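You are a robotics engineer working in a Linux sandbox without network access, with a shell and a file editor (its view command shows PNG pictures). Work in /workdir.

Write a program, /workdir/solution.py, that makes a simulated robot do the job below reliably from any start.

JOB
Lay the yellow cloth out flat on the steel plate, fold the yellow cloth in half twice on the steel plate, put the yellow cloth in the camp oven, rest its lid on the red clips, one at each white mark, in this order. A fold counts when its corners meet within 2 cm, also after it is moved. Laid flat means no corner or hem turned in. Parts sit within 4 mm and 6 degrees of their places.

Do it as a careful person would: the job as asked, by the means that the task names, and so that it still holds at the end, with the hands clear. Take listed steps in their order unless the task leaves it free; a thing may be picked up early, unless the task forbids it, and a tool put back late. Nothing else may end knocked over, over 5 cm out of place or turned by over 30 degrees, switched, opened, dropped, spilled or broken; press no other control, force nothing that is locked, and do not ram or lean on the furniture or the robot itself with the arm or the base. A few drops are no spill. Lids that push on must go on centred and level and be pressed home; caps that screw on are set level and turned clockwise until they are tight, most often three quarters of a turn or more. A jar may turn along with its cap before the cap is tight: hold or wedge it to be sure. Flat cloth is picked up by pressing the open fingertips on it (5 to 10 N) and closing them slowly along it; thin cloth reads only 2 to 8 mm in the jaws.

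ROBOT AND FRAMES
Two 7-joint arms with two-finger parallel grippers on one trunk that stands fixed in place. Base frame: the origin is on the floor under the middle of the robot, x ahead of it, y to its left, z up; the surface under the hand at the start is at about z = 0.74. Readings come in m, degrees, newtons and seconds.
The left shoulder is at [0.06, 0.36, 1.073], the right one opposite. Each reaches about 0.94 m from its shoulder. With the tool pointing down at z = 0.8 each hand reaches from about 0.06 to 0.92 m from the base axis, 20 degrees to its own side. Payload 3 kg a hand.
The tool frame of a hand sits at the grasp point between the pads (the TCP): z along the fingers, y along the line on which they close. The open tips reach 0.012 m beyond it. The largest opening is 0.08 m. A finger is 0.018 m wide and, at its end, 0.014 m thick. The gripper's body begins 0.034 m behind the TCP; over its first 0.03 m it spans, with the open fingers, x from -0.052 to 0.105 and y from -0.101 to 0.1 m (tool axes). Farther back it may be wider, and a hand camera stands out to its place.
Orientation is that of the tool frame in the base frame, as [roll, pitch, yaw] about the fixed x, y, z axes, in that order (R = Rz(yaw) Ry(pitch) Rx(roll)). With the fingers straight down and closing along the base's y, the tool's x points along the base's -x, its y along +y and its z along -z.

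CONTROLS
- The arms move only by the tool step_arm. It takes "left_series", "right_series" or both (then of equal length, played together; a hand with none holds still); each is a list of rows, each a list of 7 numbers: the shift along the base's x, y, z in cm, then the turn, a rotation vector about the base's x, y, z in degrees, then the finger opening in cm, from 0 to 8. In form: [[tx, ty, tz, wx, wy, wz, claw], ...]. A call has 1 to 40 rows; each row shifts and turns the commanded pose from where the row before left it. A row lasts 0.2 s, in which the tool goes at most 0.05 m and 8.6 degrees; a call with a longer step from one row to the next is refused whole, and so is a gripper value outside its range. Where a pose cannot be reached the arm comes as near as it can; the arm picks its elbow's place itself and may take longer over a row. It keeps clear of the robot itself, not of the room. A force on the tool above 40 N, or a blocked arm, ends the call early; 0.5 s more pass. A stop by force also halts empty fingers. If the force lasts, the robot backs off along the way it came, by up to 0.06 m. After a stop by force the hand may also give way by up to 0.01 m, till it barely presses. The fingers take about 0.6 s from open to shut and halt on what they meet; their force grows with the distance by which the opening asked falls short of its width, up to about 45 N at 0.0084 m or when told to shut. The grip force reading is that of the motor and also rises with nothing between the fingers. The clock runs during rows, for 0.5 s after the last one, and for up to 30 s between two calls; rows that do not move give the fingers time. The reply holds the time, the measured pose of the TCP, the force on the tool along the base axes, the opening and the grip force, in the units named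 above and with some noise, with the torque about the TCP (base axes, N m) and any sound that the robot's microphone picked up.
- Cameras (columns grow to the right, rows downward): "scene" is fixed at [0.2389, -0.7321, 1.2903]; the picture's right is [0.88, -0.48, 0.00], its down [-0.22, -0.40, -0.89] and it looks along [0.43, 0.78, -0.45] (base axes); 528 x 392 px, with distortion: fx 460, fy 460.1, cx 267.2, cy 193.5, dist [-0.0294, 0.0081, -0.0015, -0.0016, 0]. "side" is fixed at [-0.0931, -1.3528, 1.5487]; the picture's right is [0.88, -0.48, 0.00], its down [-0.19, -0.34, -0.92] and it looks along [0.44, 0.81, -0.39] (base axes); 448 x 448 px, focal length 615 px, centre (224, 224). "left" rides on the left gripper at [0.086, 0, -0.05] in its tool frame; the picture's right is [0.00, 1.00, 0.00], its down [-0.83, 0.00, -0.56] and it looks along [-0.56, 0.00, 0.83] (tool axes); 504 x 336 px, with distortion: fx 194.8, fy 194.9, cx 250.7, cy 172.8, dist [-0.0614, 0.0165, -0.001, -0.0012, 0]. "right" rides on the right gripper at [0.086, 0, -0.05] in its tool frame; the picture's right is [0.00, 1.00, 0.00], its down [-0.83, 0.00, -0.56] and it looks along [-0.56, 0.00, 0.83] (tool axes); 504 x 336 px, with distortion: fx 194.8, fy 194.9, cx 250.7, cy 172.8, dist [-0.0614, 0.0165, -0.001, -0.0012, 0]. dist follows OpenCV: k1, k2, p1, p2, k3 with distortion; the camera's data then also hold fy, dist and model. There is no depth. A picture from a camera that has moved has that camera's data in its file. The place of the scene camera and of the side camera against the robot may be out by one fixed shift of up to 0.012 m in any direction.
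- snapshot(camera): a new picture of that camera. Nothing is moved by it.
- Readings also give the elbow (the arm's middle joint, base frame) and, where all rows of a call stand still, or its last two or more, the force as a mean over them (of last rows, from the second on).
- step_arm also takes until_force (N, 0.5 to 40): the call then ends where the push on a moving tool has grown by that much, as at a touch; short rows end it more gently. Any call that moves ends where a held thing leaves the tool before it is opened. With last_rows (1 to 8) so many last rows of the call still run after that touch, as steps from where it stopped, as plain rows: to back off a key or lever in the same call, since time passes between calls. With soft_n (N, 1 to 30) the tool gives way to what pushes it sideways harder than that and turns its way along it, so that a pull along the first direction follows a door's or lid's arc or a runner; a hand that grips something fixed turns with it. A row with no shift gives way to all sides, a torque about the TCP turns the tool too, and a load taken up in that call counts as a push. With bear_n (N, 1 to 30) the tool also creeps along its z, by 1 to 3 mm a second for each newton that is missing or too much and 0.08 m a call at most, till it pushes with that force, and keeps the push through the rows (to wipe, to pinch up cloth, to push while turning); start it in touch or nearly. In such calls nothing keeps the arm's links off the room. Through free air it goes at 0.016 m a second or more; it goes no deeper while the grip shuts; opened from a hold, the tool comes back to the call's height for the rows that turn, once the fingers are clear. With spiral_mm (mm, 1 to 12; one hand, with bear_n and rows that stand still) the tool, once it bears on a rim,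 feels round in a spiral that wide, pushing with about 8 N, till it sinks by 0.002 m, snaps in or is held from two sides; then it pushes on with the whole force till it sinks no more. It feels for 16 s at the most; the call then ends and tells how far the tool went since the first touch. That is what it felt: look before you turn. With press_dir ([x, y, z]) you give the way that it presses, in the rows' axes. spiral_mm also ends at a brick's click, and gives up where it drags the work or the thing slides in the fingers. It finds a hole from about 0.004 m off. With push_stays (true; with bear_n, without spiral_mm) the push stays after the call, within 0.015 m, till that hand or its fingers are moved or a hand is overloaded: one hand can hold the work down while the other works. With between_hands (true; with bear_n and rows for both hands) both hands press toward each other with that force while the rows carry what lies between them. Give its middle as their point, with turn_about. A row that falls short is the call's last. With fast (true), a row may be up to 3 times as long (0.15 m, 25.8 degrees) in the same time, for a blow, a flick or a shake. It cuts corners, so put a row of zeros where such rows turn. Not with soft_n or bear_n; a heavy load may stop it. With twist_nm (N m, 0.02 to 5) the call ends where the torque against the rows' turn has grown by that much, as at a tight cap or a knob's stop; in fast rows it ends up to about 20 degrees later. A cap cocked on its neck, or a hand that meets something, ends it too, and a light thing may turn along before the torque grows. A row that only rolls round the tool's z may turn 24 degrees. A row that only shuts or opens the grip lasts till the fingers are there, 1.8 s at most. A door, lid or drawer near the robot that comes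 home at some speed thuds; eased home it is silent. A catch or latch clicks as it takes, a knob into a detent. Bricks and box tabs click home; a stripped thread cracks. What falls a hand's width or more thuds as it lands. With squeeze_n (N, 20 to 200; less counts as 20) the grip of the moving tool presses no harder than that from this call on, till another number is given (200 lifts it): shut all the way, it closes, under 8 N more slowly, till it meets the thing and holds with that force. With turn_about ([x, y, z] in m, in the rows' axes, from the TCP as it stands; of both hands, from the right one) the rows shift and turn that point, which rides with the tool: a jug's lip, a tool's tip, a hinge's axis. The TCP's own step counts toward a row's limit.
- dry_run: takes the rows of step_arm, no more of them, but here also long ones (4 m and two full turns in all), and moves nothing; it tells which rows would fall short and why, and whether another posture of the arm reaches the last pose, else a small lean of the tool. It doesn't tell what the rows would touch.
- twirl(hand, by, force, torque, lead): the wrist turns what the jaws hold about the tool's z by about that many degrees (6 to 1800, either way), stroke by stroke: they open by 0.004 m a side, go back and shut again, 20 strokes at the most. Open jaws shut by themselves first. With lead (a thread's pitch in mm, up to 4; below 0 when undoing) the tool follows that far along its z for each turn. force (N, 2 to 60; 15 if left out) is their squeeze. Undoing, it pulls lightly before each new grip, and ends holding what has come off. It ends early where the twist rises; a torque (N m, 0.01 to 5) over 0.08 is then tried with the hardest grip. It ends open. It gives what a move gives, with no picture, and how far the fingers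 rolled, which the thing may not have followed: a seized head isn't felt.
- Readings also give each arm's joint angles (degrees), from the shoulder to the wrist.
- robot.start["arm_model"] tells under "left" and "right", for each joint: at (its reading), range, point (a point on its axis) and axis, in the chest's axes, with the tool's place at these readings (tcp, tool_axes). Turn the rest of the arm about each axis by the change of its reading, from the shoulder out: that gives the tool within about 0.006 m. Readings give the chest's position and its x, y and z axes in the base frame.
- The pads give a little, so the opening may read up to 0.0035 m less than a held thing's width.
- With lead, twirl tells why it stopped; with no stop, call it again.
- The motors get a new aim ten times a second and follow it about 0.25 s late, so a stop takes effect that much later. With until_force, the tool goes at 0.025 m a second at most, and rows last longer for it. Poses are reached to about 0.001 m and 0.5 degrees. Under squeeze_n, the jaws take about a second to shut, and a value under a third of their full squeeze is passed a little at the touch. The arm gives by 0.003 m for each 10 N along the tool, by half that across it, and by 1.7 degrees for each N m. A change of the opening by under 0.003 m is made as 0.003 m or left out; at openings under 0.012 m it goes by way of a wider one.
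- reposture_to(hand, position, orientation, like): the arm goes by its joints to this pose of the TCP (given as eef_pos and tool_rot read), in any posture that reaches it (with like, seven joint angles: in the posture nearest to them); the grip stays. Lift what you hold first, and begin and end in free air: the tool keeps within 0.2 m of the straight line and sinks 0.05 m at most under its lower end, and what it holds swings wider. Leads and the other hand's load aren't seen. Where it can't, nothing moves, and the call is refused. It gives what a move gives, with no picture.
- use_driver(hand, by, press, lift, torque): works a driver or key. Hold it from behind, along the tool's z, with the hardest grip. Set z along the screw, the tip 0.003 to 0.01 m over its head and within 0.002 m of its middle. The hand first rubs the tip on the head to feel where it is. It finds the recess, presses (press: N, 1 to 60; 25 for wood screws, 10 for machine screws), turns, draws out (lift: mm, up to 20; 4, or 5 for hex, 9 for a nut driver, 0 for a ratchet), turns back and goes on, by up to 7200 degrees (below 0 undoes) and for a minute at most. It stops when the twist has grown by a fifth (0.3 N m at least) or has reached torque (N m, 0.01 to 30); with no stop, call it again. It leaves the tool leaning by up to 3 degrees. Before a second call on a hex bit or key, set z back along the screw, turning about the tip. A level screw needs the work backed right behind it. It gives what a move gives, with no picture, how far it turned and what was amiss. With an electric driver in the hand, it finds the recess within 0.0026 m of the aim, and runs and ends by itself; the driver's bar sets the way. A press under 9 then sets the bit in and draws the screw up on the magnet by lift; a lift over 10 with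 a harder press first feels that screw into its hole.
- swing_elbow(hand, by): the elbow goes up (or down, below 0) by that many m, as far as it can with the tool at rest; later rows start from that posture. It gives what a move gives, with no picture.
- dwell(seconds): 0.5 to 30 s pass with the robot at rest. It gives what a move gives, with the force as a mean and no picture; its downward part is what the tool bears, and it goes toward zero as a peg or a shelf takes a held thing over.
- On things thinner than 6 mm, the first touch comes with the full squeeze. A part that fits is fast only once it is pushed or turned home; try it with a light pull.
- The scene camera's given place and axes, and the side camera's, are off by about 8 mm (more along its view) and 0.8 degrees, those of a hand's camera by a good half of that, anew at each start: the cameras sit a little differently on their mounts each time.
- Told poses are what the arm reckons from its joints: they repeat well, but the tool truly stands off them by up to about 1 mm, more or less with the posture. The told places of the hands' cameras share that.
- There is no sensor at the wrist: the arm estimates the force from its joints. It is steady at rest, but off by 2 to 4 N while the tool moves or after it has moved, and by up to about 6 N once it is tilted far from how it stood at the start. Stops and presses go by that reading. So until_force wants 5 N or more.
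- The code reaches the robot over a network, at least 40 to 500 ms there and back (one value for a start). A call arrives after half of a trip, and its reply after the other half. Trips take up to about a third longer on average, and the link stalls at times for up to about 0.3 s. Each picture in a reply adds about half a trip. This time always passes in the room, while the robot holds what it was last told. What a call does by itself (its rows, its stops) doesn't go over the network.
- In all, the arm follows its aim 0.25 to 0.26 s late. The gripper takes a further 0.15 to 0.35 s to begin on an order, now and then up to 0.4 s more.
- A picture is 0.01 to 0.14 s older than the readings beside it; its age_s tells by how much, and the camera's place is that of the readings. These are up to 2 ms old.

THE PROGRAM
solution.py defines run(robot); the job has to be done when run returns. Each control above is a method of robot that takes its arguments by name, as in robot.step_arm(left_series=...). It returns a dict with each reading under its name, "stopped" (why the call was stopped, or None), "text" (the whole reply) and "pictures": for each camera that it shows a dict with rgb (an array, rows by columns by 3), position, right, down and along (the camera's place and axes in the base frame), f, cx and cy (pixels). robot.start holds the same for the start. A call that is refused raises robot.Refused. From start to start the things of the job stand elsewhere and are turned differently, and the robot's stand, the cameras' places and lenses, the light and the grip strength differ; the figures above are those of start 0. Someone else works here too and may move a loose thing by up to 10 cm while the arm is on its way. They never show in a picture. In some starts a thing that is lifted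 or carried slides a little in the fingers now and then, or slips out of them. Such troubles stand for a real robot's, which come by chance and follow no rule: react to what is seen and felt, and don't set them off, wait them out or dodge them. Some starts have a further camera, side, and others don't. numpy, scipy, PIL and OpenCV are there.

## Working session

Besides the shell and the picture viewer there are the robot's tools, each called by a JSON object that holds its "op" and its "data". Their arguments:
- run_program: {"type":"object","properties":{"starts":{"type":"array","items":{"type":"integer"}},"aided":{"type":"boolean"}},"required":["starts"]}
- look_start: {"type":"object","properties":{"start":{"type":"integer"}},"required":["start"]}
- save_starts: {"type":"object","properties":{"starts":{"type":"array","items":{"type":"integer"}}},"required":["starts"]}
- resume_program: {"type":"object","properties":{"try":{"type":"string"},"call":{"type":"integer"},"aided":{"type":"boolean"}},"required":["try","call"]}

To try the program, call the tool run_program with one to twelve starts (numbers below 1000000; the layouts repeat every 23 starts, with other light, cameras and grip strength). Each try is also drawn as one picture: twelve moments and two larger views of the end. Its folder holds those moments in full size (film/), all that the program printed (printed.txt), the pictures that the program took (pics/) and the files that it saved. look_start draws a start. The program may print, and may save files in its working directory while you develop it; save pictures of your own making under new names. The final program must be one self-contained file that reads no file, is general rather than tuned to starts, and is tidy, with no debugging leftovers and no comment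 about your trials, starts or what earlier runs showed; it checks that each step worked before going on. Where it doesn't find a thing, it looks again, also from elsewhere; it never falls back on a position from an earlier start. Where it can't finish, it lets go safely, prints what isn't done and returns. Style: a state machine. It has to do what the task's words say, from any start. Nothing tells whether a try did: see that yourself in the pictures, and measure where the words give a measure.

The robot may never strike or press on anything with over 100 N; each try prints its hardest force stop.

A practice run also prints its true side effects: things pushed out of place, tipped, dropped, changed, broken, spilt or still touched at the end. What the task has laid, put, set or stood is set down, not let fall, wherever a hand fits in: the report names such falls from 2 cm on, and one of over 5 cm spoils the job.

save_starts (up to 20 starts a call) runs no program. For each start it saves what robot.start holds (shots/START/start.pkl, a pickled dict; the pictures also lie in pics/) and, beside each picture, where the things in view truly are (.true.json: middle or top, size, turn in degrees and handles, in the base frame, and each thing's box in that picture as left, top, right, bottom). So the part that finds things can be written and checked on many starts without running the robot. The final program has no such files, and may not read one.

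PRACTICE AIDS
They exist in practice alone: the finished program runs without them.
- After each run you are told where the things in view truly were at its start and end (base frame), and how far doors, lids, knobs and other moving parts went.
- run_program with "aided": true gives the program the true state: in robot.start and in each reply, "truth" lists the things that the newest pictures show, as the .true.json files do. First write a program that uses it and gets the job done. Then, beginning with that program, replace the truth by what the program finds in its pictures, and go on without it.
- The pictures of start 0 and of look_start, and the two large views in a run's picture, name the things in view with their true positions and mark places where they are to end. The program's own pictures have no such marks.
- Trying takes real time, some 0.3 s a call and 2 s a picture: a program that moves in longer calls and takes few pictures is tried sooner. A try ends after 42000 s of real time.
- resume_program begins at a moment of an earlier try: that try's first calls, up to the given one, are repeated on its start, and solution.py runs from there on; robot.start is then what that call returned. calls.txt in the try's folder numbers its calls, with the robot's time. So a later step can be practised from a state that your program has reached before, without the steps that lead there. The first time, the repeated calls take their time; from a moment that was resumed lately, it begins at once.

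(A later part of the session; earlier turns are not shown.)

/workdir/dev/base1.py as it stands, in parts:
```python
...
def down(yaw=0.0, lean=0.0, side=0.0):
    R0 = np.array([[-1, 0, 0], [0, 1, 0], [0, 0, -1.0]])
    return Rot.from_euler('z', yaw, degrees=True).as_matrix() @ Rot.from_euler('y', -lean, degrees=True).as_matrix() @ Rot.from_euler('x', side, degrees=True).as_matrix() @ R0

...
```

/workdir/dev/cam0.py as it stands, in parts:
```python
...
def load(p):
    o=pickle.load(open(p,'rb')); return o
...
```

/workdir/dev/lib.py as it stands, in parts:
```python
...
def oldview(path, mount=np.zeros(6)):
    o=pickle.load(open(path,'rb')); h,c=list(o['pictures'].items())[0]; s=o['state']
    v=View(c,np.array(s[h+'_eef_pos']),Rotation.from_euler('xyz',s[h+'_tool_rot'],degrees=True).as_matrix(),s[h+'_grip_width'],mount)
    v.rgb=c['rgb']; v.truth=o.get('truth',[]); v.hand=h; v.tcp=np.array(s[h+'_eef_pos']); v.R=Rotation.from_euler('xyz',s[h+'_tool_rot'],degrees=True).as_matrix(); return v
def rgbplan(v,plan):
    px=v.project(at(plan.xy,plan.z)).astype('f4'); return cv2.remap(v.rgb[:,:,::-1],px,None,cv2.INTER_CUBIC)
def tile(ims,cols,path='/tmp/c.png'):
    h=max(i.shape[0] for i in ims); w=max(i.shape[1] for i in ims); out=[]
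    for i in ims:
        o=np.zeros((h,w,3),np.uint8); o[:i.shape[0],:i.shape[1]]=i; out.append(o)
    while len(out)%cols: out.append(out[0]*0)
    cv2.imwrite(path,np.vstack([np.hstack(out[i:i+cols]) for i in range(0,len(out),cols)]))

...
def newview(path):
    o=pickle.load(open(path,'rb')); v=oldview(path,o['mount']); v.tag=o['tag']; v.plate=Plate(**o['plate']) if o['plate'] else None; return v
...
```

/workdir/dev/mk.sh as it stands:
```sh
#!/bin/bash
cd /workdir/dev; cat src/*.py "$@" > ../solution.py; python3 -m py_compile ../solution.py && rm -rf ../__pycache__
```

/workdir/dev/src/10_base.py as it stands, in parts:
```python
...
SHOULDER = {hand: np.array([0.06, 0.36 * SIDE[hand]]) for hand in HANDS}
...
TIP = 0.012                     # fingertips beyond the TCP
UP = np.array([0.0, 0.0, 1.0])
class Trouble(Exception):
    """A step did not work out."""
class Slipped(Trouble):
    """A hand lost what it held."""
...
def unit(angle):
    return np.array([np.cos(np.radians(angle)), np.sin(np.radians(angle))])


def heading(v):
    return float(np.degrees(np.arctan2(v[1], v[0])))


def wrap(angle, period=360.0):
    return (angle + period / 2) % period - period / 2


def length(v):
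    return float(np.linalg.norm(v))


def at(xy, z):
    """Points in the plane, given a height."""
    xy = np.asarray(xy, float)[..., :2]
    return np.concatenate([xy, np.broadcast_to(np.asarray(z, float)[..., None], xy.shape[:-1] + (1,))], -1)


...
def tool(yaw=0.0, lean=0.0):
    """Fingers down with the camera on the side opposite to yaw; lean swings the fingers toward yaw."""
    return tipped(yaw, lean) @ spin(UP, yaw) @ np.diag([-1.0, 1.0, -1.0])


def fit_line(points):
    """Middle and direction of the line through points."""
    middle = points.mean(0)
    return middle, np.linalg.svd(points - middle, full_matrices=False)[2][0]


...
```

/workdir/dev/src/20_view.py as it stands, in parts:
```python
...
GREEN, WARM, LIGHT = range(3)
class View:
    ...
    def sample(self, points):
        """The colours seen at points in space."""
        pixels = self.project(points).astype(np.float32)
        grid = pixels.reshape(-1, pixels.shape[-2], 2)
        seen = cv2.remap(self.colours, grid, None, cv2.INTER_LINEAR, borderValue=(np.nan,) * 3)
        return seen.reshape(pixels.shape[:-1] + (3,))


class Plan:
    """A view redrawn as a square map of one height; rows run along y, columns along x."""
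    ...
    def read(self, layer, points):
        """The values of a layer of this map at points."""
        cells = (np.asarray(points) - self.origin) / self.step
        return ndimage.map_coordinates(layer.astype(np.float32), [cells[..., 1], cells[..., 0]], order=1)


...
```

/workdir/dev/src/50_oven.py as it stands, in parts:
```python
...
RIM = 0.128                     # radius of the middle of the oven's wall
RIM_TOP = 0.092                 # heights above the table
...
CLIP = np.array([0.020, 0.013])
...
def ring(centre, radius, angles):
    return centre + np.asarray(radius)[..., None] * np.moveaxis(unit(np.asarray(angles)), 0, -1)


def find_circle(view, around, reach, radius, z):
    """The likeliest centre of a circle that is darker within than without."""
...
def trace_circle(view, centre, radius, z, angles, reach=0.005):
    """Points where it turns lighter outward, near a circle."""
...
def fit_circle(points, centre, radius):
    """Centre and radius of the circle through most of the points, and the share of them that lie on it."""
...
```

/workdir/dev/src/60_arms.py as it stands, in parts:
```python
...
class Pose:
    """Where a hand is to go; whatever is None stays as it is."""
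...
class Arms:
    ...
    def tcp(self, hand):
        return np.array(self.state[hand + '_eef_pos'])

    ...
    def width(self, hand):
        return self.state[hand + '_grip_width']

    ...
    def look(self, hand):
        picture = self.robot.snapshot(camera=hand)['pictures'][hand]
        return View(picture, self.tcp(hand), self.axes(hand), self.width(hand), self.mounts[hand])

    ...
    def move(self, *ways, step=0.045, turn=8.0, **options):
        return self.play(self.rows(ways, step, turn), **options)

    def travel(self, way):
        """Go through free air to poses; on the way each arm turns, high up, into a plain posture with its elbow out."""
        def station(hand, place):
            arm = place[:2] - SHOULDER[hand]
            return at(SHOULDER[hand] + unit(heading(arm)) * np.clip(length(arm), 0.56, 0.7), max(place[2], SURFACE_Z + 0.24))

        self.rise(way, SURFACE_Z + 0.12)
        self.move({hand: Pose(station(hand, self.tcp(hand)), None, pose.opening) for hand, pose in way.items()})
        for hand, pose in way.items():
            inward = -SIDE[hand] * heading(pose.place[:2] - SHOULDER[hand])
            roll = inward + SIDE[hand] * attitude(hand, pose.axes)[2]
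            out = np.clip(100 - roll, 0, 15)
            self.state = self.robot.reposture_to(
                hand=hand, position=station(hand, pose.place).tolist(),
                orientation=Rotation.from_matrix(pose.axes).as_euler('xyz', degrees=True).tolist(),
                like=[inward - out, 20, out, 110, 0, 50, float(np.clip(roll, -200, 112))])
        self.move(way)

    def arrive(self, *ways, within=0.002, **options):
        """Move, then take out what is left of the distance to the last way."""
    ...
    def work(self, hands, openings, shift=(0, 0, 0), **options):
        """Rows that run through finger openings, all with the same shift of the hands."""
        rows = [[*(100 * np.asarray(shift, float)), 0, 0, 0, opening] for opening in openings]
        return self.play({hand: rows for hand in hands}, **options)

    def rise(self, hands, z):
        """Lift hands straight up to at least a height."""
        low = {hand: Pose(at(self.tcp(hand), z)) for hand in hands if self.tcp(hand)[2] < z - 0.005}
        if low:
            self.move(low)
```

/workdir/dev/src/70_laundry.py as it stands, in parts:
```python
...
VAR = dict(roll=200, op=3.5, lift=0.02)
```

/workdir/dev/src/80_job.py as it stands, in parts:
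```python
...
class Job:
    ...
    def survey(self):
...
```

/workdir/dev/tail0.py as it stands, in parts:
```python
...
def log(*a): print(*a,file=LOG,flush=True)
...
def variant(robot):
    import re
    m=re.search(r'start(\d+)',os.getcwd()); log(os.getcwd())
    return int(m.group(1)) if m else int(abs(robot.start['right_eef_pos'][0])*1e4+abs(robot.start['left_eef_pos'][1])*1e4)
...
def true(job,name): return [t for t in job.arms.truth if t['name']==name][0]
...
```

```bash
cd /workdir/dev; cat >> src/50_oven.py <<'E'
@dataclass
class Oven:
    centre: np.ndarray
    yaw: float                  # heading of one of the five white marks; the lid's handle belongs along it

    @property
    def marks(self):
        return self.yaw + 72.0 * np.arange(5)


def find_marks(view, centre, z):
    """Heading of one of the white marks inside the wall whose top is at z."""
    angles = np.arange(0, 360, 0.25)
    wall = at(np.broadcast_to(ring(centre, RIM - WALL / 2, angles), (8, len(angles), 2)), z - np.linspace(0.008, 0.022, 8)[:, None])
    light = view.sample(wall)[..., LIGHT].mean(0)
    light[unit(angles).T @ (view.place[:2] - centre) > RIM - 0.025] = np.nan
    flanks = np.maximum(np.roll(light, 18), np.roll(light, -18))
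    stripe = ndimage.uniform_filter1d(np.nan_to_num(np.clip(light - flanks, 0, 1)), 15, mode='wrap').reshape(5, -1)
    best = np.argmax(stripe.sum(0))
    if (stripe[:, best] > 0.2).sum() < 2:
        raise Trouble('the white marks are not in sight')
    return angles[best]


def find_oven(view, around, reach, z, known=None):
    """The oven from above. Its lugs lie at right angles to one mark; once that one is known, it is only followed."""
    top, inner = z + RIM_TOP, RIM - WALL / 2
    centre, score = find_circle(view, around, reach, inner, top)
    points = trace_circle(view, centre, inner, top, np.arange(0, 360, 2.0))
    if score < 0.25 or len(points) < 50:
        raise Trouble('the oven is not in sight')
    centre, radius, share = fit_circle(points, centre, inner)
    if abs(radius - inner) > 0.004 or share < 0.6:
        raise Trouble('the rim of the oven is not clear')
    marks = Oven(centre, find_marks(view, centre, top)).marks
    if known:
        return Oven(centre, min(marks, key=lambda mark: abs(wrap(mark - known.yaw))))

    def lug(angle):
        if unit(angle) @ (view.place[:2] - centre) < 0.03:
            return 0.0
        spots = ring(centre, RIM + 0.015, angle + np.array([[-8, -4, 0, 4, 8], [15, 16, 17, 18, 19], [-15, -16, -17, -18, -19]]))
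        on, *beside = view.sample(at(spots, z + LUG_TOP)).mean(1) * (4, 0, 1)
        return np.nan_to_num(min(length(on - other) for other in beside))

    return Oven(centre, max(marks, key=lambda mark: max(lug(mark - 90), lug(mark + 90))))


@dataclass
class Clip:
    place: np.ndarray
    yaw: float                  # of its length
    size: np.ndarray


def find_clips(view, around, reach, z):
    """The red things whose tops are at the height z, the nearest to around first."""
    plan = Plan(view, around, reach, z, 0.00025 if reach < 0.05 else 0.001)
    red = (plan.colours[..., GREEN] < -0.36) & (plan.colours[..., WARM] > 0.5)
    labels, count = ndimage.label(red)
    clips = []
    for k in range(count):
        points = plan.xy[labels == k + 1]
        if 0.4 < len(points) * plan.step ** 2 / CLIP.prod() < 4:
            middle, along = fit_line(points)
            size = np.sqrt(12) * np.std((points - middle) @ np.array([along, [-along[1], along[0]]]).T, axis=0)
            clips.append(Clip(middle, heading(along), size))
    return sorted(clips, key=lambda clip: length(clip.place - around))


E
sed -i 's/^RIM_TOP = 0.092 .*/WALL = 0.004\nRIM_TOP = 0.092                 # heights above the table\nLUG_TOP = 0.066/' src/50_oven.py
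cat > /tmp/a.py <<'E'
exec(open('/workdir/dev/lib.py').read())
M=pickle.load(open('/workdir/dev/m023.pkl','rb')); ims=[]
for s in M:
  out=[]
  for n in ('O2','O1'):
    v=oldview('/workdir/runs/023_start%d/%s.pkl'%(s,n),M[s]['right']); o=[t for t in v.truth if t['name']=='camp oven'][0]
    try: ov=find_oven(v,np.array([0.8,-0.23]),0.17,0.74); out+=['%.1f'%wrap(ov.yaw-o['yaw'])]
    except Trouble as e: out.append(e)
  v=oldview('/workdir/runs/023_start%d/B.pkl'%s,M[s]['right']); T=[t for t in v.truth if t['name']=='rim clip']
  cl=find_clips(v,v.place[:2],0.2,0.77); c=find_clips(v,cl[0].place,0.02,0.77)[0]; t=min(T,key=lambda t:length(t['centre'][:2]-c.place))
  print(s,*out,len(cl),np.round(1000*(c.place-t['centre'][:2]),1),np.round(1000*(c.place-v.place[:2])),'%.1f'%wrap(c.yaw-t['yaw'],180),np.round(1000*c.size,1), np.round(v.R.T@(v.told_place-v.tcp),4))
  if s in(0,5,7):
    v=oldview('/workdir/runs/023_start%d/D.pkl'%s,M[s]['left']); o=[t for t in v.truth if t['name']=='camp oven lid'][0]
    for z in (0.75,0.76,0.77,0.786):
        p=Plan(v,o['centre'],0.16,z,0.00075); im=rgbplan(v,p); n=im.shape[0]//2; im=cv2.convertScaleAbs(im,alpha=1.7); cv2.circle(im,(n,n),int(0.136/0.00075),(0,0,255),1); cv2.circle(im,(n,n),2,(0,0,255),-1); ims.append(im)
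tile(ims[:8],4)
E
python3 /tmp/a.py
```

```text
0 -0.5 71.5 5 [ 1.1 -0.9] [-19.  13.] 1.6 [19.1 12.5] [ 0.086   0.0008 -0.0503]
1 0.0 0.2 5 [2.4 0. ] [-5. -5.] -1.2 [19.6 12.3] [ 0.0869  0.0004 -0.0498]
2 0.0 0.0 5 [-0.6  1.5] [2. 2.] 0.5 [19.3 12. ] [ 0.0857 -0.0013 -0.0506]
3 -0.8 71.5 5 [ 0.6 -1.2] [-14.  -3.] 0.0 [19.3 12.4] [ 0.086  -0.0001 -0.0506]
5 -0.5 -0.2 5 [ 1.9 -2. ] [-17.  12.] 0.9 [19.4 12.9] [ 0.0857  0.0004 -0.0517]
6 -0.2 -0.2 5 [-0.  0.] [-17.  -2.] 0.4 [19.4 12.8] [ 0.0858 -0.0004 -0.051 ]
7 0.2 -0.2 5 [-0.1  0.5] [-20.  -3.] -0.6 [19.7 12.9] [ 0.0868 -0.0009 -0.0505]
8 0.0 0.0 5 [-0.   0.3] [-14.  -5.] -0.8 [19.4 12.4] [ 0.086  -0.0006 -0.0512]
9 -0.2 -144.2 5 [-1.8  0.9] [-10.   9.] 0.0 [19.1 12.1] [ 0.0859 -0.0008 -0.0502]
10 0.0 72.0 5 [ 1.5 -1.2] [-3.  0.] 1.2 [19.7 12.3] [ 0.087   0.     -0.0503]
11 -0.2 143.8 5 [-0.3 -0.2] [-8. -3.] -0.8 [19.6 12.5] [ 0.0864  0.0008 -0.0508]
12 -0.2 143.8 5 [ 1.6 -0.4] [-18.  -6.] 0.3 [19.5 13.2] [ 0.0869  0.0003 -0.0507]
```

View /tmp/c.png

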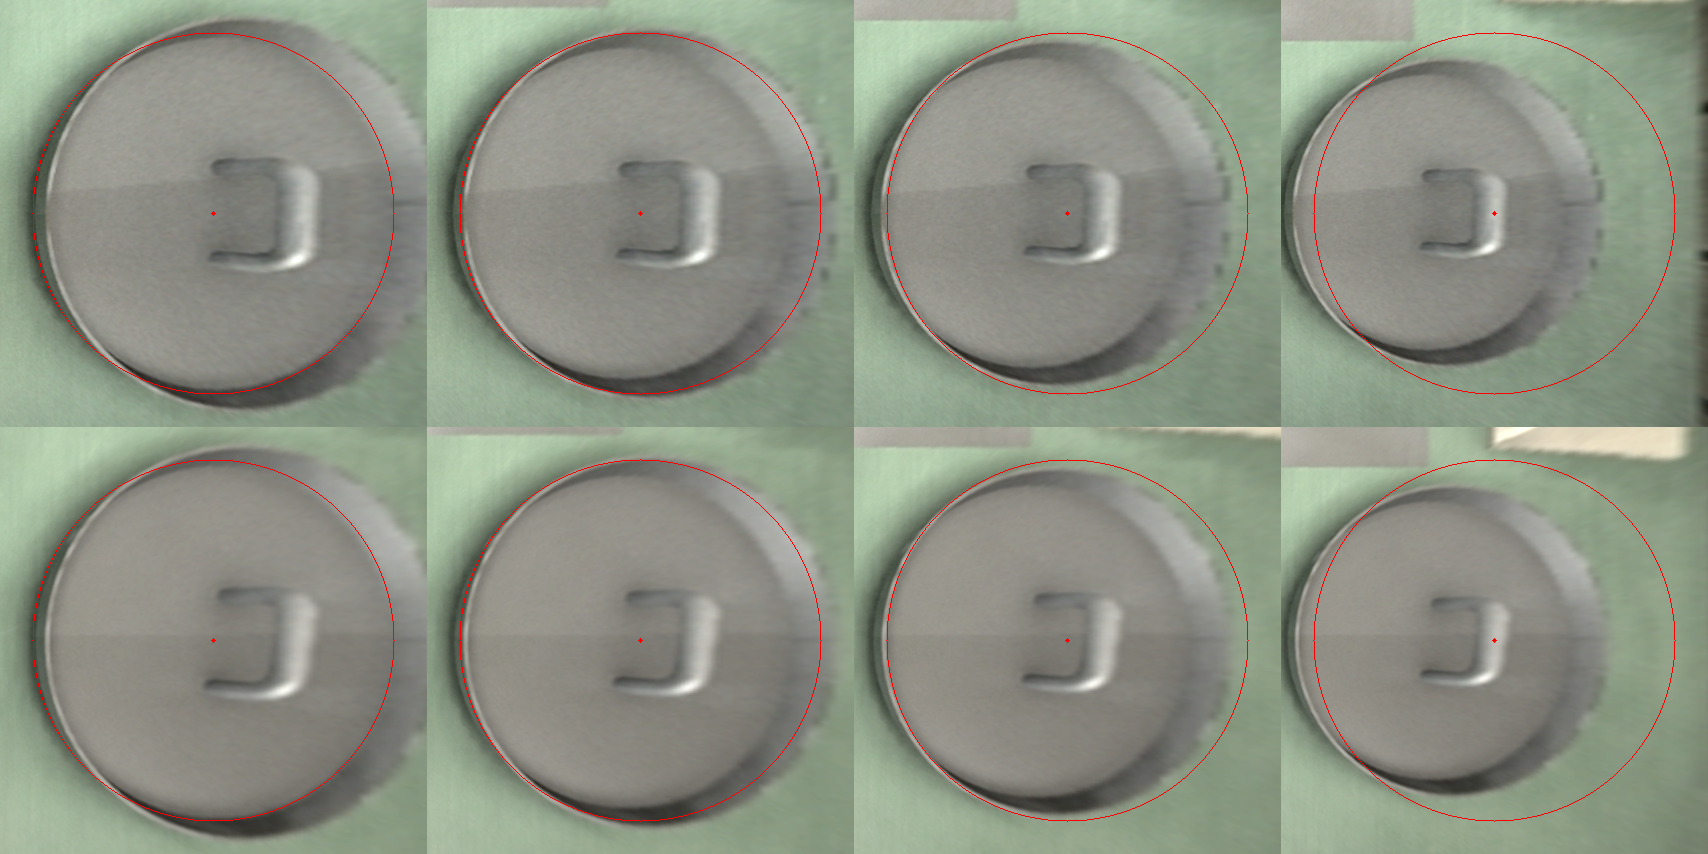

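```bash
cd /workdir/dev; cat > src/75_fitter.py <<'E'
# ---------------------------------------------------------------- handling the oven, the clips and the lid

CAMERA = np.array([0.086, 0.0, -0.05])      # a hand camera's place in its tool frame
CLOSE_UP = 0.125                # camera heights over a clip or a mark, and over the oven or the lid
OVERVIEW = 0.24


def leaning(toward):
    """Fingers swung toward a heading, which adds reach and points the camera straight down."""
    return tool(toward + 180, -30)


class Fitter:
    """What the hands do to the oven, the clips and the lid.

    A part and its place are looked at from like poses, so that the camera's errors cancel.
    """

    def __init__(self, arms, plate):
        self.arms, self.plate, self.z = arms, plate, plate.z

    def look_down(self, hand, xy, z, toward=0.0, opening=None):
        """A view from a camera at this place."""
        axes = leaning(toward)
        pose = Pose(at(xy, z) - axes @ CAMERA, axes, opening)
        self.arms.travel({hand: Pose(at(pose.place, max(pose.place[2], self.z + 0.17)), axes, opening)})
        self.arms.arrive({hand: pose})
        return self.arms.look(hand)

    def see_oven(self, around, known=None):
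        view = self.look_down('right', around - [0.055, 0], self.z + RIM_TOP + OVERVIEW, opening=8)
        return find_oven(view, around, 0.16, self.z, known)

    def draw_oven(self, oven, shift, turn):
        """Pinch the oven's wall and draw it along; taken beside the line of pull, it turns by itself."""
        arms, side = self.arms, heading(shift) - np.degrees(np.arcsin(np.clip(0.06 * np.radians(turn) / length(shift), -0.7, 0.7)))

        def way(share, height, opening=None):
            angle = side + share * turn
            return {'right': Pose(at(ring(oven.centre + share * shift, RIM, angle), self.z + RIM_TOP + height), tool(angle - 90), opening)}

        arms.travel(way(0, 0.07, 3))
        arms.arrive(way(0, 0.025))
        if arms.move(way(0, 0.001), step=0.004, until_force=10):
            raise Trouble('the fingers met the rim of the oven')
        arms.work(('right',), [0, 0])
        arms.move(way(1, 0.001), step=0.004, turn=2)
        arms.work(('right',), [3, 3])
        arms.rise(('right',), self.z + RIM_TOP + 0.06)

    def clip_grip(self, xy, toward, z):
        """The pose whose fingertips stand on a rail or rim of height z, before and behind a clip at xy."""
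        axes = leaning(toward)
        return Pose(at(xy - 0.0025 * unit(toward), z) - TIP * axes[:, 2], axes)

    def take_clip(self, clip, seat):
        """Lift a clip by its ends off the rail or rim of height seat; returns the heading that the hand leans to."""
        arms, top = self.arms, seat + CLIP_BACK
        for _ in range(4):
            toward = wrap(clip.yaw + 90, 180)
            view = self.look_down('right', clip.place, top + CLOSE_UP, toward, 3.2)
            seen = find_clips(view, clip.place, 0.13, top)
            if not seen:
                raise Trouble('the clip is not in sight')
            clip = find_clips(view, seen[0].place, 0.018, top)[0]
            if length(clip.place - view.place[:2]) < 0.006:
                break
        toward = wrap(clip.yaw + 90, 180)
        LOGCLIP(self, clip)
        arms.arrive({'right': self.clip_grip(clip.place, toward, seat + 0.03)}, {'right': self.clip_grip(clip.place, toward, seat + 0.008)}, within=0.0006, step=0.02)
        aim = arms.tcp('right') - self.clip_grip(clip.place, toward, seat).place
        arms.move({'right': Pose(arms.tcp('right') - 0.0068 * UP)}, step=0.003)
        arms.work(('right',), [0, 0, 0])
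        grip = arms.tcp('right') - self.clip_grip(clip.place, toward, seat).place
        log('grip', np.round(1000 * aim, 1), np.round(1000 * grip, 1))
        arms.move({'right': Pose(arms.tcp('right') + 0.03 * UP)}, step=0.006)
        self.check_clip()
        return grip @ unit_3(toward), grip[2]

    def check_clip(self):
        if abs(self.arms.width('right') - CLIP[0]) > 0.004:
            raise Slipped('the clip is not in the fingers')

    def see_mark(self, oven, mark, toward):
        """The oven, as a close look at one of its marks shows it."""
        top = self.z + RIM_TOP
        view = self.look_down('right', ring(oven.centre, RIM, mark), top + CLIP_BACK + CLOSE_UP, toward)
        wide = trace_circle(view, oven.centre, RIM - WALL / 2, top, mark + np.arange(-70, 70.1, 1.0))
        centre, radius, share = fit_circle(wide, oven.centre, RIM - WALL / 2)
        near = trace_circle(view, centre, radius, top, mark + np.arange(-20, 20.1, 0.5), 0.003)
        out = np.median(np.linalg.norm(near - centre, axis=1)) + WALL / 2
        log('mark', len(wide), np.round(1000 * (centre - oven.centre), 1), '%.1f %.2f %.1f' % (1000 * radius, share, 1000 * out))
        return view, ring(centre, out, mark)

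    def set_clip(self, oven, mark, grip):
        arms, seat = self.arms, self.z + RIM_TOP
        reach = heading(ring(oven.centre, RIM, mark) - SHOULDER['right']) - 25
        toward = reach + wrap(mark - reach, 180)
        view, place = self.see_mark(oven, mark, toward)
        self.check_clip()
        for offset in (0, 0.8, -0.8, 1.6, -1.6, 2.4, -2.4):
            xy = place + (grip[0] + 0.001 * (offset + VAR['off'])) * unit(toward)
            arms.arrive({'right': self.clip_grip(xy, toward, seat + grip[1] + 0.022)}, within=0.0005, step=0.02)
            log('over', np.round(1000 * (arms.tcp('right') - self.clip_grip(xy, toward, seat).place), 1))
            arms.move({'right': Pose(arms.tcp('right') - 0.0215 * UP)}, step=0.003, until_force=8)
            high = (arms.tcp('right') - self.clip_grip(xy, toward, seat + grip[1]).place)[2]
            if high < 0.008:
                break
            arms.move({'right': Pose(arms.tcp('right') + 0.008 * UP)})
        arms.work(('right',), [3.2, 3.2])
        arms.move({'right': Pose(arms.tcp('right') + 0.035 * UP)}, step=0.012)
        return offset


def unit_3(a): return at(unit(a), 0)
E
python3 - <<'E'
import re
p='/workdir/dev/src/60_arms.py'; s=open(p).read()
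s=s.replace("out = np.clip(100 - roll, 0, 15)","out = float(np.interp(roll, (-205, -185, 85, 100), (55, 15, 15, 0)))")
open(p,'w').write(s)
E
cat > exp22.py <<'E'
def LOGCLIP(F,c):
    t=min([t for t in F.arms.truth if t['name']=='rim clip'],key=lambda t:length(t['centre'][:2]-c.place))
    log('clip',np.round(1000*(c.place-t['centre'][:2]),1),'%.1f'%wrap(c.yaw-t['yaw'],180),np.round(1000*c.size,1))
def clipstate(job):
    o=true(job,'camp oven'); out=[]
    for t in job.arms.truth:
        if t['name']=='rim clip' and t['centre'][2]>0.775:
            d=np.array(t['centre'][:2])-o['centre'][:2]; a=wrap(heading(d)-o['yaw'],72)
            out.append('(%.0f %.0f %.0f %.0f)'%(1000*(length(d)-RIM),1000*RIM*np.radians(a),1000*t['centre'][2]-827,wrap(t['yaw']-90-heading(d),180)))
    return ''.join(out)
def run(robot):
    k=variant(robot); job=Job(robot); arms=job.arms; VAR['off']=0
    job.survey(); pl=job.plate; F=Fitter(arms,pl); out=['z%.1f'%(1000*pl.z-740)]
    try:
        TAG[0]='oven'; ov=F.see_oven(np.array([0.8,-0.23])); t0=true(job,'camp oven')
        arm=ov.centre-SHOULDER['right']; turn=np.clip(wrap(heading(arm)+34-ov.yaw,72),-20,0)
        d=np.clip(max(length(arm)-0.755,0.1*np.radians(-turn)),0,0.04)
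        if d>0.008:
            F.draw_oven(ov,-d*arm/length(arm),turn)
            ov=F.see_oven(ov.centre-d*arm/length(arm),Oven(None,ov.yaw+turn)); t1=true(job,'camp oven')
            out.append('d%.0f/%.0f t%.0f/%.0f'%(1000*d,1000*length(np.subtract(t1['centre'],t0['centre'])),turn,t1['yaw']-t0['yaw']))
        TAG[0]='board'; view=F.look_down('right',np.array([0.61,-0.23]),0.74+0.2,opening=8); cl=find_clips(view,np.array([0.61,-0.23]),0.2,pl.z+0.03)
        cl.sort(key=lambda c:c.place[1]); mid,along=fit_line(np.array([c.place for c in cl]))
        for c,m in zip(cl,sorted(ov.marks,key=lambda m:-unit(m)[0])):
            c.yaw=heading(along); TAG[0]='clip'; g=F.take_clip(c,pl.z+RAIL_TOP)
            TAG[0]='mark'; out.append('%.0f:%.1f'%(wrap(m),F.set_clip(ov,m,g)))
        TAG[0]='clipped'; ov=F.see_oven(ov.centre,ov); out.append(clipstate(job))
    except Exception: log(traceback.format_exc()); out.append('ERR')
    print(*out)
E
./mk.sh tail0.py exp22.py
```

```text
(no output)
```

{"op": "run_program", "data": {"starts": [1,8,19,22], "aided": true}}

```text
start 1: the program ran to its end; ended at 256 s after 155 calls; force stops 0; side effects: none; picture: runs/052_start1/film.png
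truly, at the start (base frame, m): yellow cloth middle [0.676, 0.537, 0.759], its own corners [[0.671, 0.546, 0.741], [0.682, 0.451, 0.746], [0.697, 0.456, 0.763], [0.602, 0.611, 0.741]], 29% lying open; steel plate top [0.765, 0.085, 0.74], turned -90.0 degrees; oven top [0.84, -0.272, 0.766], turned -82.0 degrees; camp oven middle [0.84, -0.272, 0.786], turned -82.0 degrees; rim clip middle [0.617, -0.126, 0.76], turned -93.0 degrees; rim clip middle [0.614, -0.18, 0.76], turned -93.0 degrees; rim clip middle [0.611, -0.234, 0.76], turned -93.0 degrees; rim clip middle [0.608, -0.288, 0.76], turned -93.0 degrees; rim clip middle [0.605, -0.342, 0.76], turned -93.0 degrees; camp oven lid middle [0.941, 0.435, 0.766], turned -87.0 degrees; clip board middle [0.611, -0.234, 0.752], turned -93.0 degrees
truly, at the end (base frame, m): yellow cloth middle [0.676, 0.537, 0.759], its own corners [[0.671, 0.546, 0.741], [0.682, 0.451, 0.746], [0.697, 0.456, 0.763], [0.602, 0.611, 0.741]], 29% lying open; steel plate top [0.765, 0.085, 0.74], turned -90.0 degrees; oven top [0.807, -0.279, 0.766], turned -104.0 degrees; camp oven middle [0.807, -0.279, 0.786], turned -104.0 degrees; rim clip middle [0.679, -0.289, 0.827], turned -86.0 degrees; rim clip middle [0.758, -0.161, 0.827], turned -157.0 degrees; rim clip middle [0.777, -0.403, 0.827], turned 166.0 degrees; rim clip middle [0.904, -0.197, 0.827], turned -50.0 degrees; rim clip middle [0.915, -0.346, 0.827], turned -121.0 degrees; camp oven lid middle [0.941, 0.435, 0.766], turned -87.0 degrees; clip board middle [0.611, -0.234, 0.752], turned -93.0 degrees
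z1.9 d35/34 t-20/-22 -32:0.0 40:0.0 -104:0.0 112:0.8 -176:0.0 ERR

start 8: the program ran to its end; ended at 291 s after 192 calls; force stops 0; side effects: none; picture: runs/052_start8/film.png
truly, at the start (base frame, m): yellow cloth middle [0.676, 0.537, 0.759], its own corners [[0.672, 0.545, 0.741], [0.682, 0.451, 0.746], [0.697, 0.455, 0.763], [0.602, 0.611, 0.741]], 29% lying open; steel plate top [0.765, 0.085, 0.74], turned -90.0 degrees; oven top [0.834, -0.254, 0.766], turned -85.0 degrees; camp oven middle [0.834, -0.254, 0.786], turned -85.0 degrees; rim clip middle [0.625, -0.132, 0.76], turned -99.0 degrees; rim clip middle [0.617, -0.186, 0.76], turned -99.0 degrees; rim clip middle [0.608, -0.239, 0.76], turned -99.0 degrees; rim clip middle [0.6, -0.292, 0.76], turned -99.0 degrees; rim clip middle [0.591, -0.346, 0.76], turned -99.0 degrees; camp oven lid middle [0.902, 0.465, 0.766], turned -94.0 degrees; clip board middle [0.608, -0.239, 0.752], turned -99.0 degrees
truly, at the end (base frame, m): yellow cloth middle [0.676, 0.537, 0.759], its own corners [[0.672, 0.545, 0.741], [0.682, 0.451, 0.746], [0.697, 0.455, 0.763], [0.602, 0.611, 0.741]], 29% lying open; steel plate top [0.765, 0.085, 0.74], turned -90.0 degrees; oven top [0.805, -0.259, 0.766], turned -102.0 degrees; camp oven middle [0.805, -0.259, 0.786], turned -102.0 degrees; rim clip middle [0.678, -0.27, 0.827], turned -84.0 degrees; rim clip middle [0.753, -0.142, 0.827], turned -156.0 degrees; rim clip middle [0.777, -0.383, 0.827], turned 168.0 degrees; rim clip middle [0.899, -0.172, 0.827], turned -48.0 degrees; rim clip middle [0.915, -0.322, 0.827], turned -120.0 degrees; camp oven lid middle [0.902, 0.465, 0.766], turned -94.0 degrees; clip board middle [0.608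, -0.239, 0.752], turned -99.0 degrees
z1.1 d30/29 t-17/-17 -30:0.0 42:-1.6 -102:0.0 114:0.8 -174:0.0 ERR

start 19: the program ran to its end; ended at 271 s after 166 calls; force stops 0; side effects: none; picture: runs/052_start19/film.png
truly, at the start (base frame, m): yellow cloth middle [0.676, 0.537, 0.759], its own corners [[0.672, 0.545, 0.741], [0.682, 0.451, 0.746], [0.697, 0.455, 0.763], [0.602, 0.611, 0.741]], 29% lying open; steel plate top [0.765, 0.085, 0.74], turned -90.0 degrees; oven top [0.843, -0.197, 0.766], turned -85.0 degrees; camp oven middle [0.843, -0.197, 0.786], turned -85.0 degrees; rim clip middle [0.621, -0.13, 0.76], turned -96.0 degrees; rim clip middle [0.615, -0.184, 0.76], turned -96.0 degrees; rim clip middle [0.609, -0.238, 0.76], turned -96.0 degrees; rim clip middle [0.603, -0.291, 0.76], turned -96.0 degrees; rim clip middle [0.597, -0.345, 0.76], turned -96.0 degrees; camp oven lid middle [0.91, 0.46, 0.766], turned -97.0 degrees; clip board middle [0.609, -0.238, 0.752], turned -96.0 degrees
truly, at the end (base frame, m): yellow cloth middle [0.676, 0.537, 0.759], its own corners [[0.672, 0.545, 0.741], [0.682, 0.451, 0.746], [0.697, 0.455, 0.763], [0.602, 0.611, 0.741]], 29% lying open; steel plate top [0.765, 0.085, 0.74], turned -90.0 degrees; oven top [0.807, -0.212, 0.766], turned -100.0 degrees; camp oven middle [0.807, -0.212, 0.786], turned -100.0 degrees; rim clip middle [0.681, -0.229, 0.827], turned -82.0 degrees; rim clip middle [0.752, -0.096, 0.827], turned -154.0 degrees; rim clip middle [0.785, -0.337, 0.827], turned 170.0 degrees; rim clip middle [0.901, -0.125, 0.827], turned -47.0 degrees; rim clip middle [0.919, -0.272, 0.827], turned -118.0 degrees; camp oven lid middle [0.91, 0.46, 0.766], turned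 -97.0 degrees; clip board middle [0.609, -0.238, 0.752], turned -96.0 degrees; pan wax tin middle [0.873, -0.355, 0.607], turned -90.0 degrees
z2.0 d40/39 t-13/-15 -28:0.0 44:0.0 -100:0.0 116:0.8 -172:0.0 ERR

start 22: the program ran to its end; ended at 100 s after 65 calls; force stops 0; side effects: ov clip4 is still touched; picture: runs/052_start22/film.png
truly, at the start (base frame, m): yellow cloth middle [0.676, 0.537, 0.759], its own corners [[0.672, 0.545, 0.741], [0.682, 0.451, 0.746], [0.697, 0.455, 0.763], [0.602, 0.611, 0.741]], 29% lying open; steel plate top [0.765, 0.085, 0.74], turned -90.0 degrees; oven top [0.825, -0.282, 0.766], turned -104.0 degrees; camp oven middle [0.825, -0.282, 0.786], turned -104.0 degrees; rim clip middle [0.597, -0.129, 0.76], turned -90.0 degrees; rim clip middle [0.597, -0.183, 0.76], turned -90.0 degrees; rim clip middle [0.597, -0.237, 0.76], turned -90.0 degrees; rim clip middle [0.597, -0.291, 0.76], turned -90.0 degrees; rim clip middle [0.597, -0.345, 0.76], turned -90.0 degrees; camp oven lid middle [0.906, 0.435, 0.766], turned -86.0 degrees; clip board middle [0.597, -0.237, 0.752], turned -90.0 degrees
truly, at the end (base frame, m): yellow cloth middle [0.676, 0.537, 0.759], its own corners [[0.672, 0.545, 0.741], [0.682, 0.451, 0.746], [0.697, 0.455, 0.763], [0.602, 0.611, 0.741]], 29% lying open; steel plate top [0.765, 0.085, 0.74], turned -90.0 degrees; oven top [0.812, -0.28, 0.766], turned -103.0 degrees; camp oven middle [0.812, -0.28, 0.786], turned -103.0 degrees; rim clip middle [0.597, -0.129, 0.76], turned -90.0 degrees; rim clip middle [0.597, -0.183, 0.76], turned -90.0 degrees; rim clip middle [0.597, -0.237, 0.76], turned -90.0 degrees; rim clip middle [0.597, -0.291, 0.76], turned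 -90.0 degrees; rim clip middle [0.627, -0.343, 0.963], turned -91.0 degrees; camp oven lid middle [0.906, 0.435, 0.766], turned -86.0 degrees; clip board middle [0.597, -0.237, 0.752], turned -90.0 degrees
z1.9 d14/13 t-0/1 ERR
```

```bash
cd /workdir/runs; for s in 1 8 19; do grep -E "^(clip|mark|grip|over)" 052_start$s/log.txt | tr '\n' ';' | sed 's/clip/\nclip/g'; echo; tail -3 052_start$s/log.txt; done; tail -22 052_start22/log.txt | cut -c1-200; grep -n -B3 -A22 "^mark" 052_start8/log.txt | sed -n 27,60p | cut -c1-150
```

```text
clip [0.8 0. ] -0.1 [19.8 12.5];grip [ 0.3 -0.3  7.7] [ 0.3 -0.7  1.5];mark 139 [-0.7  0. ] 126.1 0.98 127.9;over [ 0.2 -0.2 23.1];
clip [ 0.9 -0.1] 0.7 [19.7 12.6];grip [ 0.1 -0.1  7.5] [-0.2 -0.4  0.5];mark 124 [0.6 0.4] 125.4 0.95 127.6;over [-0.1  0.1 22.9];
clip [ 0.5 -0.3] -0.8 [19.5 12.3];grip [0.  0.5 8.3] [-0.2  0.4  1. ];mark 140 [0.1 0.3] 125.5 0.96 128.1;over [ 0.2 -0.2 23.2];
clip [ 0.5 -0.5] -0.3 [19.7 12.3];grip [-0.  -0.3  8.2] [ 0.1 -0.2  1.7];mark 141 [-0.7  2.1] 124.7 0.99 127.5;over [ 0.4  0.3 23.7];over [ 0.3  0.1 24.1];
clip [ 0.5 -0.6] 1.0 [19.6 12.4];grip [ 0.4 -0.3  8.1] [-0.2 -0.2  1.4];mark 141 [-1.7  0.4] 125.7 0.96 127.8;over [ 0.1  0.4 23.3];
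    raise Trouble('the white marks are not in sight')
<run_path>.Trouble: the white marks are not in sight


clip [-0.8  1.3] -0.3 [19.7 12.4];grip [ 0.3 -0.4  7.8] [ 0.  -0.2  1. ];mark 130 [0.5 0.1] 125.7 0.92 127.6;over [ 0.1 -0.1 22.9];
clip [-1.2  0.1] -0.0 [19.5 12.4];grip [0.  0.5 7.7] [0.2 0.7 0.8];mark 139 [3. 3.] 123.5 0.96 125.8;over [-0.2 -0.2 22.8];over [-0.3  0.1 22.7];over [-0.4  0.2 22.8];over [ 0.1 -0.1 22.6];over [ 0.1  0.1 22.6];
clip [-0.7  0.9] -0.5 [19.5 12.3];grip [-0.3  0.4  8. ] [-0.   0.2  0.5];mark 132 [ 1.1 -0.4] 125.4 0.87 127.5;over [-0.3  0.4 22.3];
clip [-1.   0.8] -0.1 [19.7 12.3];grip [ 0.9 -1.8  8.4] [-0.  -0.9  0.6];mark 141 [-0.8  2.6] 124.0 0.99 126.7;over [ 0.   0.4 24. ];over [ 0.2 -0.2 22.4];
clip [-1.2  0. ] 0.0 [19.5 12.3];grip [-0.1 -0.2  8.6] [-0.1  0.3  1.4];mark 141 [-0.9 -0.3] 125.0 0.92 126.8;over [-0.2  0.4 23.3];
    raise Trouble('the white marks are not in sight')
<run_path>.Trouble: the white marks are not in sight


clip [0.7 0.3] -0.4 [19.5 12.6];grip [-0.   0.5  7.8] [-0.4  0.6  0.5];mark 139 [ 0.5 -0.5] 125.4 0.97 127.4;over [ 0.3 -0.7 22.8];
clip [0.7 0.1] -0.6 [19.5 12.5];grip [0.2 0.1 7.7] [0.7 0.2 1.1];mark 138 [3.8 2.4] 123.0 0.98 125.3;over [-0.3 -0.4 23.5];
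clip [0.6 0.8] -0.5 [19.4 12.4];grip [ 0.3 -0.2  8.1] [-0.1 -0.2  0.7];mark 140 [0.2 0.2] 125.3 0.99 127.2;over [-0.2  0.3 23.2];
clip [0.4 0.6] -0.9 [19.5 12.4];grip [-0.   0.1  8.1] [-0.  -0.2  1.2];mark 141 [-0.8  2.5] 124.0 0.97 127.2;over [ 0.2  0.2 23. ];over [-0.2  0.4 22.8];
clip [0.6 0.3] -0.6 [19.4 12.4];grip [-0.1 -0.1  7.9] [-0.5 -0.5  0.4];mark 141 [-0.8 -1. ] 124.8 0.90 126.7;over [ 0.1  0.3 22.4];
    raise Trouble('the white marks are not in sight')
<run_path>.Trouble: the white marks are not in sight

                  ~~~~~~~~~~~~~^^^^^^^^^^^^^^^^^^^^
  File "solution.py", line 1073, in see_mark
    view = self.look_down('right', ring(oven.centre, RIM, mark), top + CLIP_BACK + CLOSE_UP, toward)
  File "solution.py", line 1012, in look_down
    self.arms.travel({hand: Pose(at(pose.place, max(pose.place[2], self.z + 0.17)), axes, opening)})
    ~~~~~~~~~~~~~~~~^^^^^^^^^^^^^^^^^^^^^^^^^^^^^^^^^^^^^^^^^^^^^^^^^^^^^^^^^^^^^^^^^^^^^^^^^^^^^^^^
  File "solution.py", line 736, in travel
    self.state = self.robot.reposture_to(
                 ~~~~~~~~~~~~~~~~~~~~~~~^
        hand=hand, position=station(hand, pose.place).tolist(),
        ^^^^^^^^^^^^^^^^^^^^^^^^^^^^^^^^^^^^^^^^^^^^^^^^^^^^^^^
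        orientation=Rotation.from_matrix(pose.axes).as_euler('xyz', degrees=True).tolist(),
        ^^^^^^^^^^^^^^^^^^^^^^^^^^^^^^^^^^^^^^^^^^^^^^^^^^^^^^^^^^^^^^^^^^^^^^^^^^^^^^^^^^^
        like=[inward - out, 20, out, 110, 0, 50, float(np.clip(roll, -200, 112))])
        ^^^^^^^^^^^^^^^^^^^^^^^^^^^^^^^^^^^^^^^^^^^^^^^^^^^^^^^^^^^^^^^^^^^^^^^^^^
    return self._answer()
           ~~~~~~~~~~~~^^
Refused: it found no way there; nothing moved

84-  140.4 r(894 -177 866) e-38 y222 w18.0 F(-1 -0 2)  
85-  141.3 r(894 -176 866) e-38 y222 w18.0 F(-0 1 2)  
86-  142.3 r(894 -177 866) e-38 y222 w18.0 F(-1 0 1)  
87-over [-0.2 -0.2 22.8]
88-  144.3 r(894 -177 859) e-38 y222 w18.0 F(-1 -1 2) {'until_force': 8} stopped in row 6 (right hand): the force on the tool changed by as much as wa
89-  145.3 r(894 -176 867) e-38 y222 w18.0 F(0 -0 0)  
90-  146.5 r(895 -176 867) e-38 y222 w18.0 F(0 -1 1)  
91-  147.4 r(894 -176 866) e-38 y222 w18.0 F(1 -1 2)  
92-  148.4 r(894 -176 866) e-38 y222 w18.0 F(0 -0 0)  
93-over [-0.3  0.1 22.7]
94-  150.4 r(895 -176 859) e-38 y222 w18.0 F(-2 -0 2) {'until_force': 8} stopped in row 6 (right hand): the force on the tool changed by as much as wa
95-  151.4 r(895 -176 866) e-38 y222 w18.0 F(-0 -0 1)  
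96-  152.6 r(894 -178 867) e-38 y222 w18.0 F(-1 -0 1)  
97-  153.5 r(894 -178 867) e-38 y222 w18.0 F(-1 -0 1)  
98-  154.5 r(893 -177 866) e-38 y222 w18.0 F(-0 -0 1)  
99-over [-0.4  0.2 22.8]
100-  156.6 r(893 -176 859) e-38 y222 w18.0 F(-2 -3 3) {'until_force': 8} stopped in row 7 (right hand): the force on the tool changed by as much as w
101-  157.5 r(893 -176 866) e-39 y222 w18.0 F(-0 1 1)  
102-  158.7 r(895 -176 867) e-38 y222 w18.0 F(-0 -1 2)  
103-  159.6 r(895 -176 867) e-38 y222 w18.0 F(-0 -1 2)  
104-  160.6 r(895 -175 866) e-38 y222 w18.0 F(0 0 2)  
--
130-  196.0 r(787 -334 912) e-29 y78 w18.1 F(-2 -1 -0)  
131-  197.2 r(786 -334 876) e-29 y78 w18.1 F(-0 -1 0)  
132-look 17 mark right 197.2 (672 545 741)(682 451 746)(697 455 763)(602 611 741) 0.29 0.793
133:mark 132 [ 1.1 -0.4] 125.4 0.87 127.5
134-  199.1 r(780 -374 866) e-30 y78 w18.1 F(-0 -1 0)  
135-  200.1 r(780 -374 866) e-30 y78 w18.1 F(-0 -1 -0)  
136-  201.1 r(780 -374 866) e-30 y78 w18.1 F(-1 -2 -0)  
137-  202.0 r(779 -374 866) e-30 y78 w18.1 F(-1 -1 -1)  
138-over [-0.3  0.4 22.3]
139-  204.4 r(779 -374 845) e-30 y78 w18.1 F(0 1 1) {'until_force': 8} 
140-  205.8 r(779 -374 844) e-30 y78 w32.1 F(-2 -1 -1)  
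141-  207.1 r(779 -374 879) e-30 y78 w32.1 F(-2 -2 0)  
```

```bash
cd /workdir/dev; grep -B6 "^Traceback" ../runs/052_start22/log.txt | cut -c1-120; tail -4 ../runs/052_start22/calls.txt | cut -c1-400; cat > /tmp/a.py <<'E'
exec(open('/workdir/dev/lib.py').read())
ims=[]
for f in sorted(glob.glob('/workdir/runs/052_start8/v*.pkl')):
    v=newview(f)
    if v.tag=='mark':
        o=[t for t in v.truth if t['name']=='camp oven'][0]; c=np.array(o['centre'][:2]); m=heading(v.place[:2]-c)
        ang=m+np.arange(-70,70,0.25); r=np.arange(0.115,0.141,0.00025)
        L=v.sample(at(ring(c,r[:,None],ang),v.plate.z+0.092))[...,LIGHT]; im=cv2.cvtColor(np.uint8(np.clip(np.nan_to_num(L)*110+140,0,255)),cv2.COLOR_GRAY2BGR)
        P=trace_circle(v,c,0.126,v.plate.z+0.092,m+np.arange(-70,70,2.))-c
        for p in P: cv2.circle(im,(int((wrap(heading(p)-m)+70)*4),int((length(p)-0.115)/0.00025)),1,(0,0,255),-1)
        ims.append(np.vstack([cv2.resize(v.rgb[:,:,::-1],(560,373)),im]))
    if v.tag=='clipped': ims.append(v.rgb[:,:,::-1])
tile(ims,3)
E
python3 /tmp/a.py
```

```text
  93.6 r(590 -345 779) e-42 y180 w32.5 F(0 -0 -1)  
  95.2 r(590 -344 778) e-42 y180 w18.5 F(-0 -1 -1)  
grip [ 0.3 -0.   8. ] [0.5 0.3 1. ]
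  97.0 r(589 -344 808) e-41 y180 w18.5 F(0 0 -0)  
  98.1 r(590 -346 860) e-38 y180 w18.5 F(-0 1 -1)  
  99.6 r(620 -343 981) e-28 y179 w18.5 F(-0 1 -1)  
Traceback (most recent call last):
61 95.2 s step_arm
62 97.0 s step_arm
63 98.1 s step_arm
64 99.6 s step_arm
```

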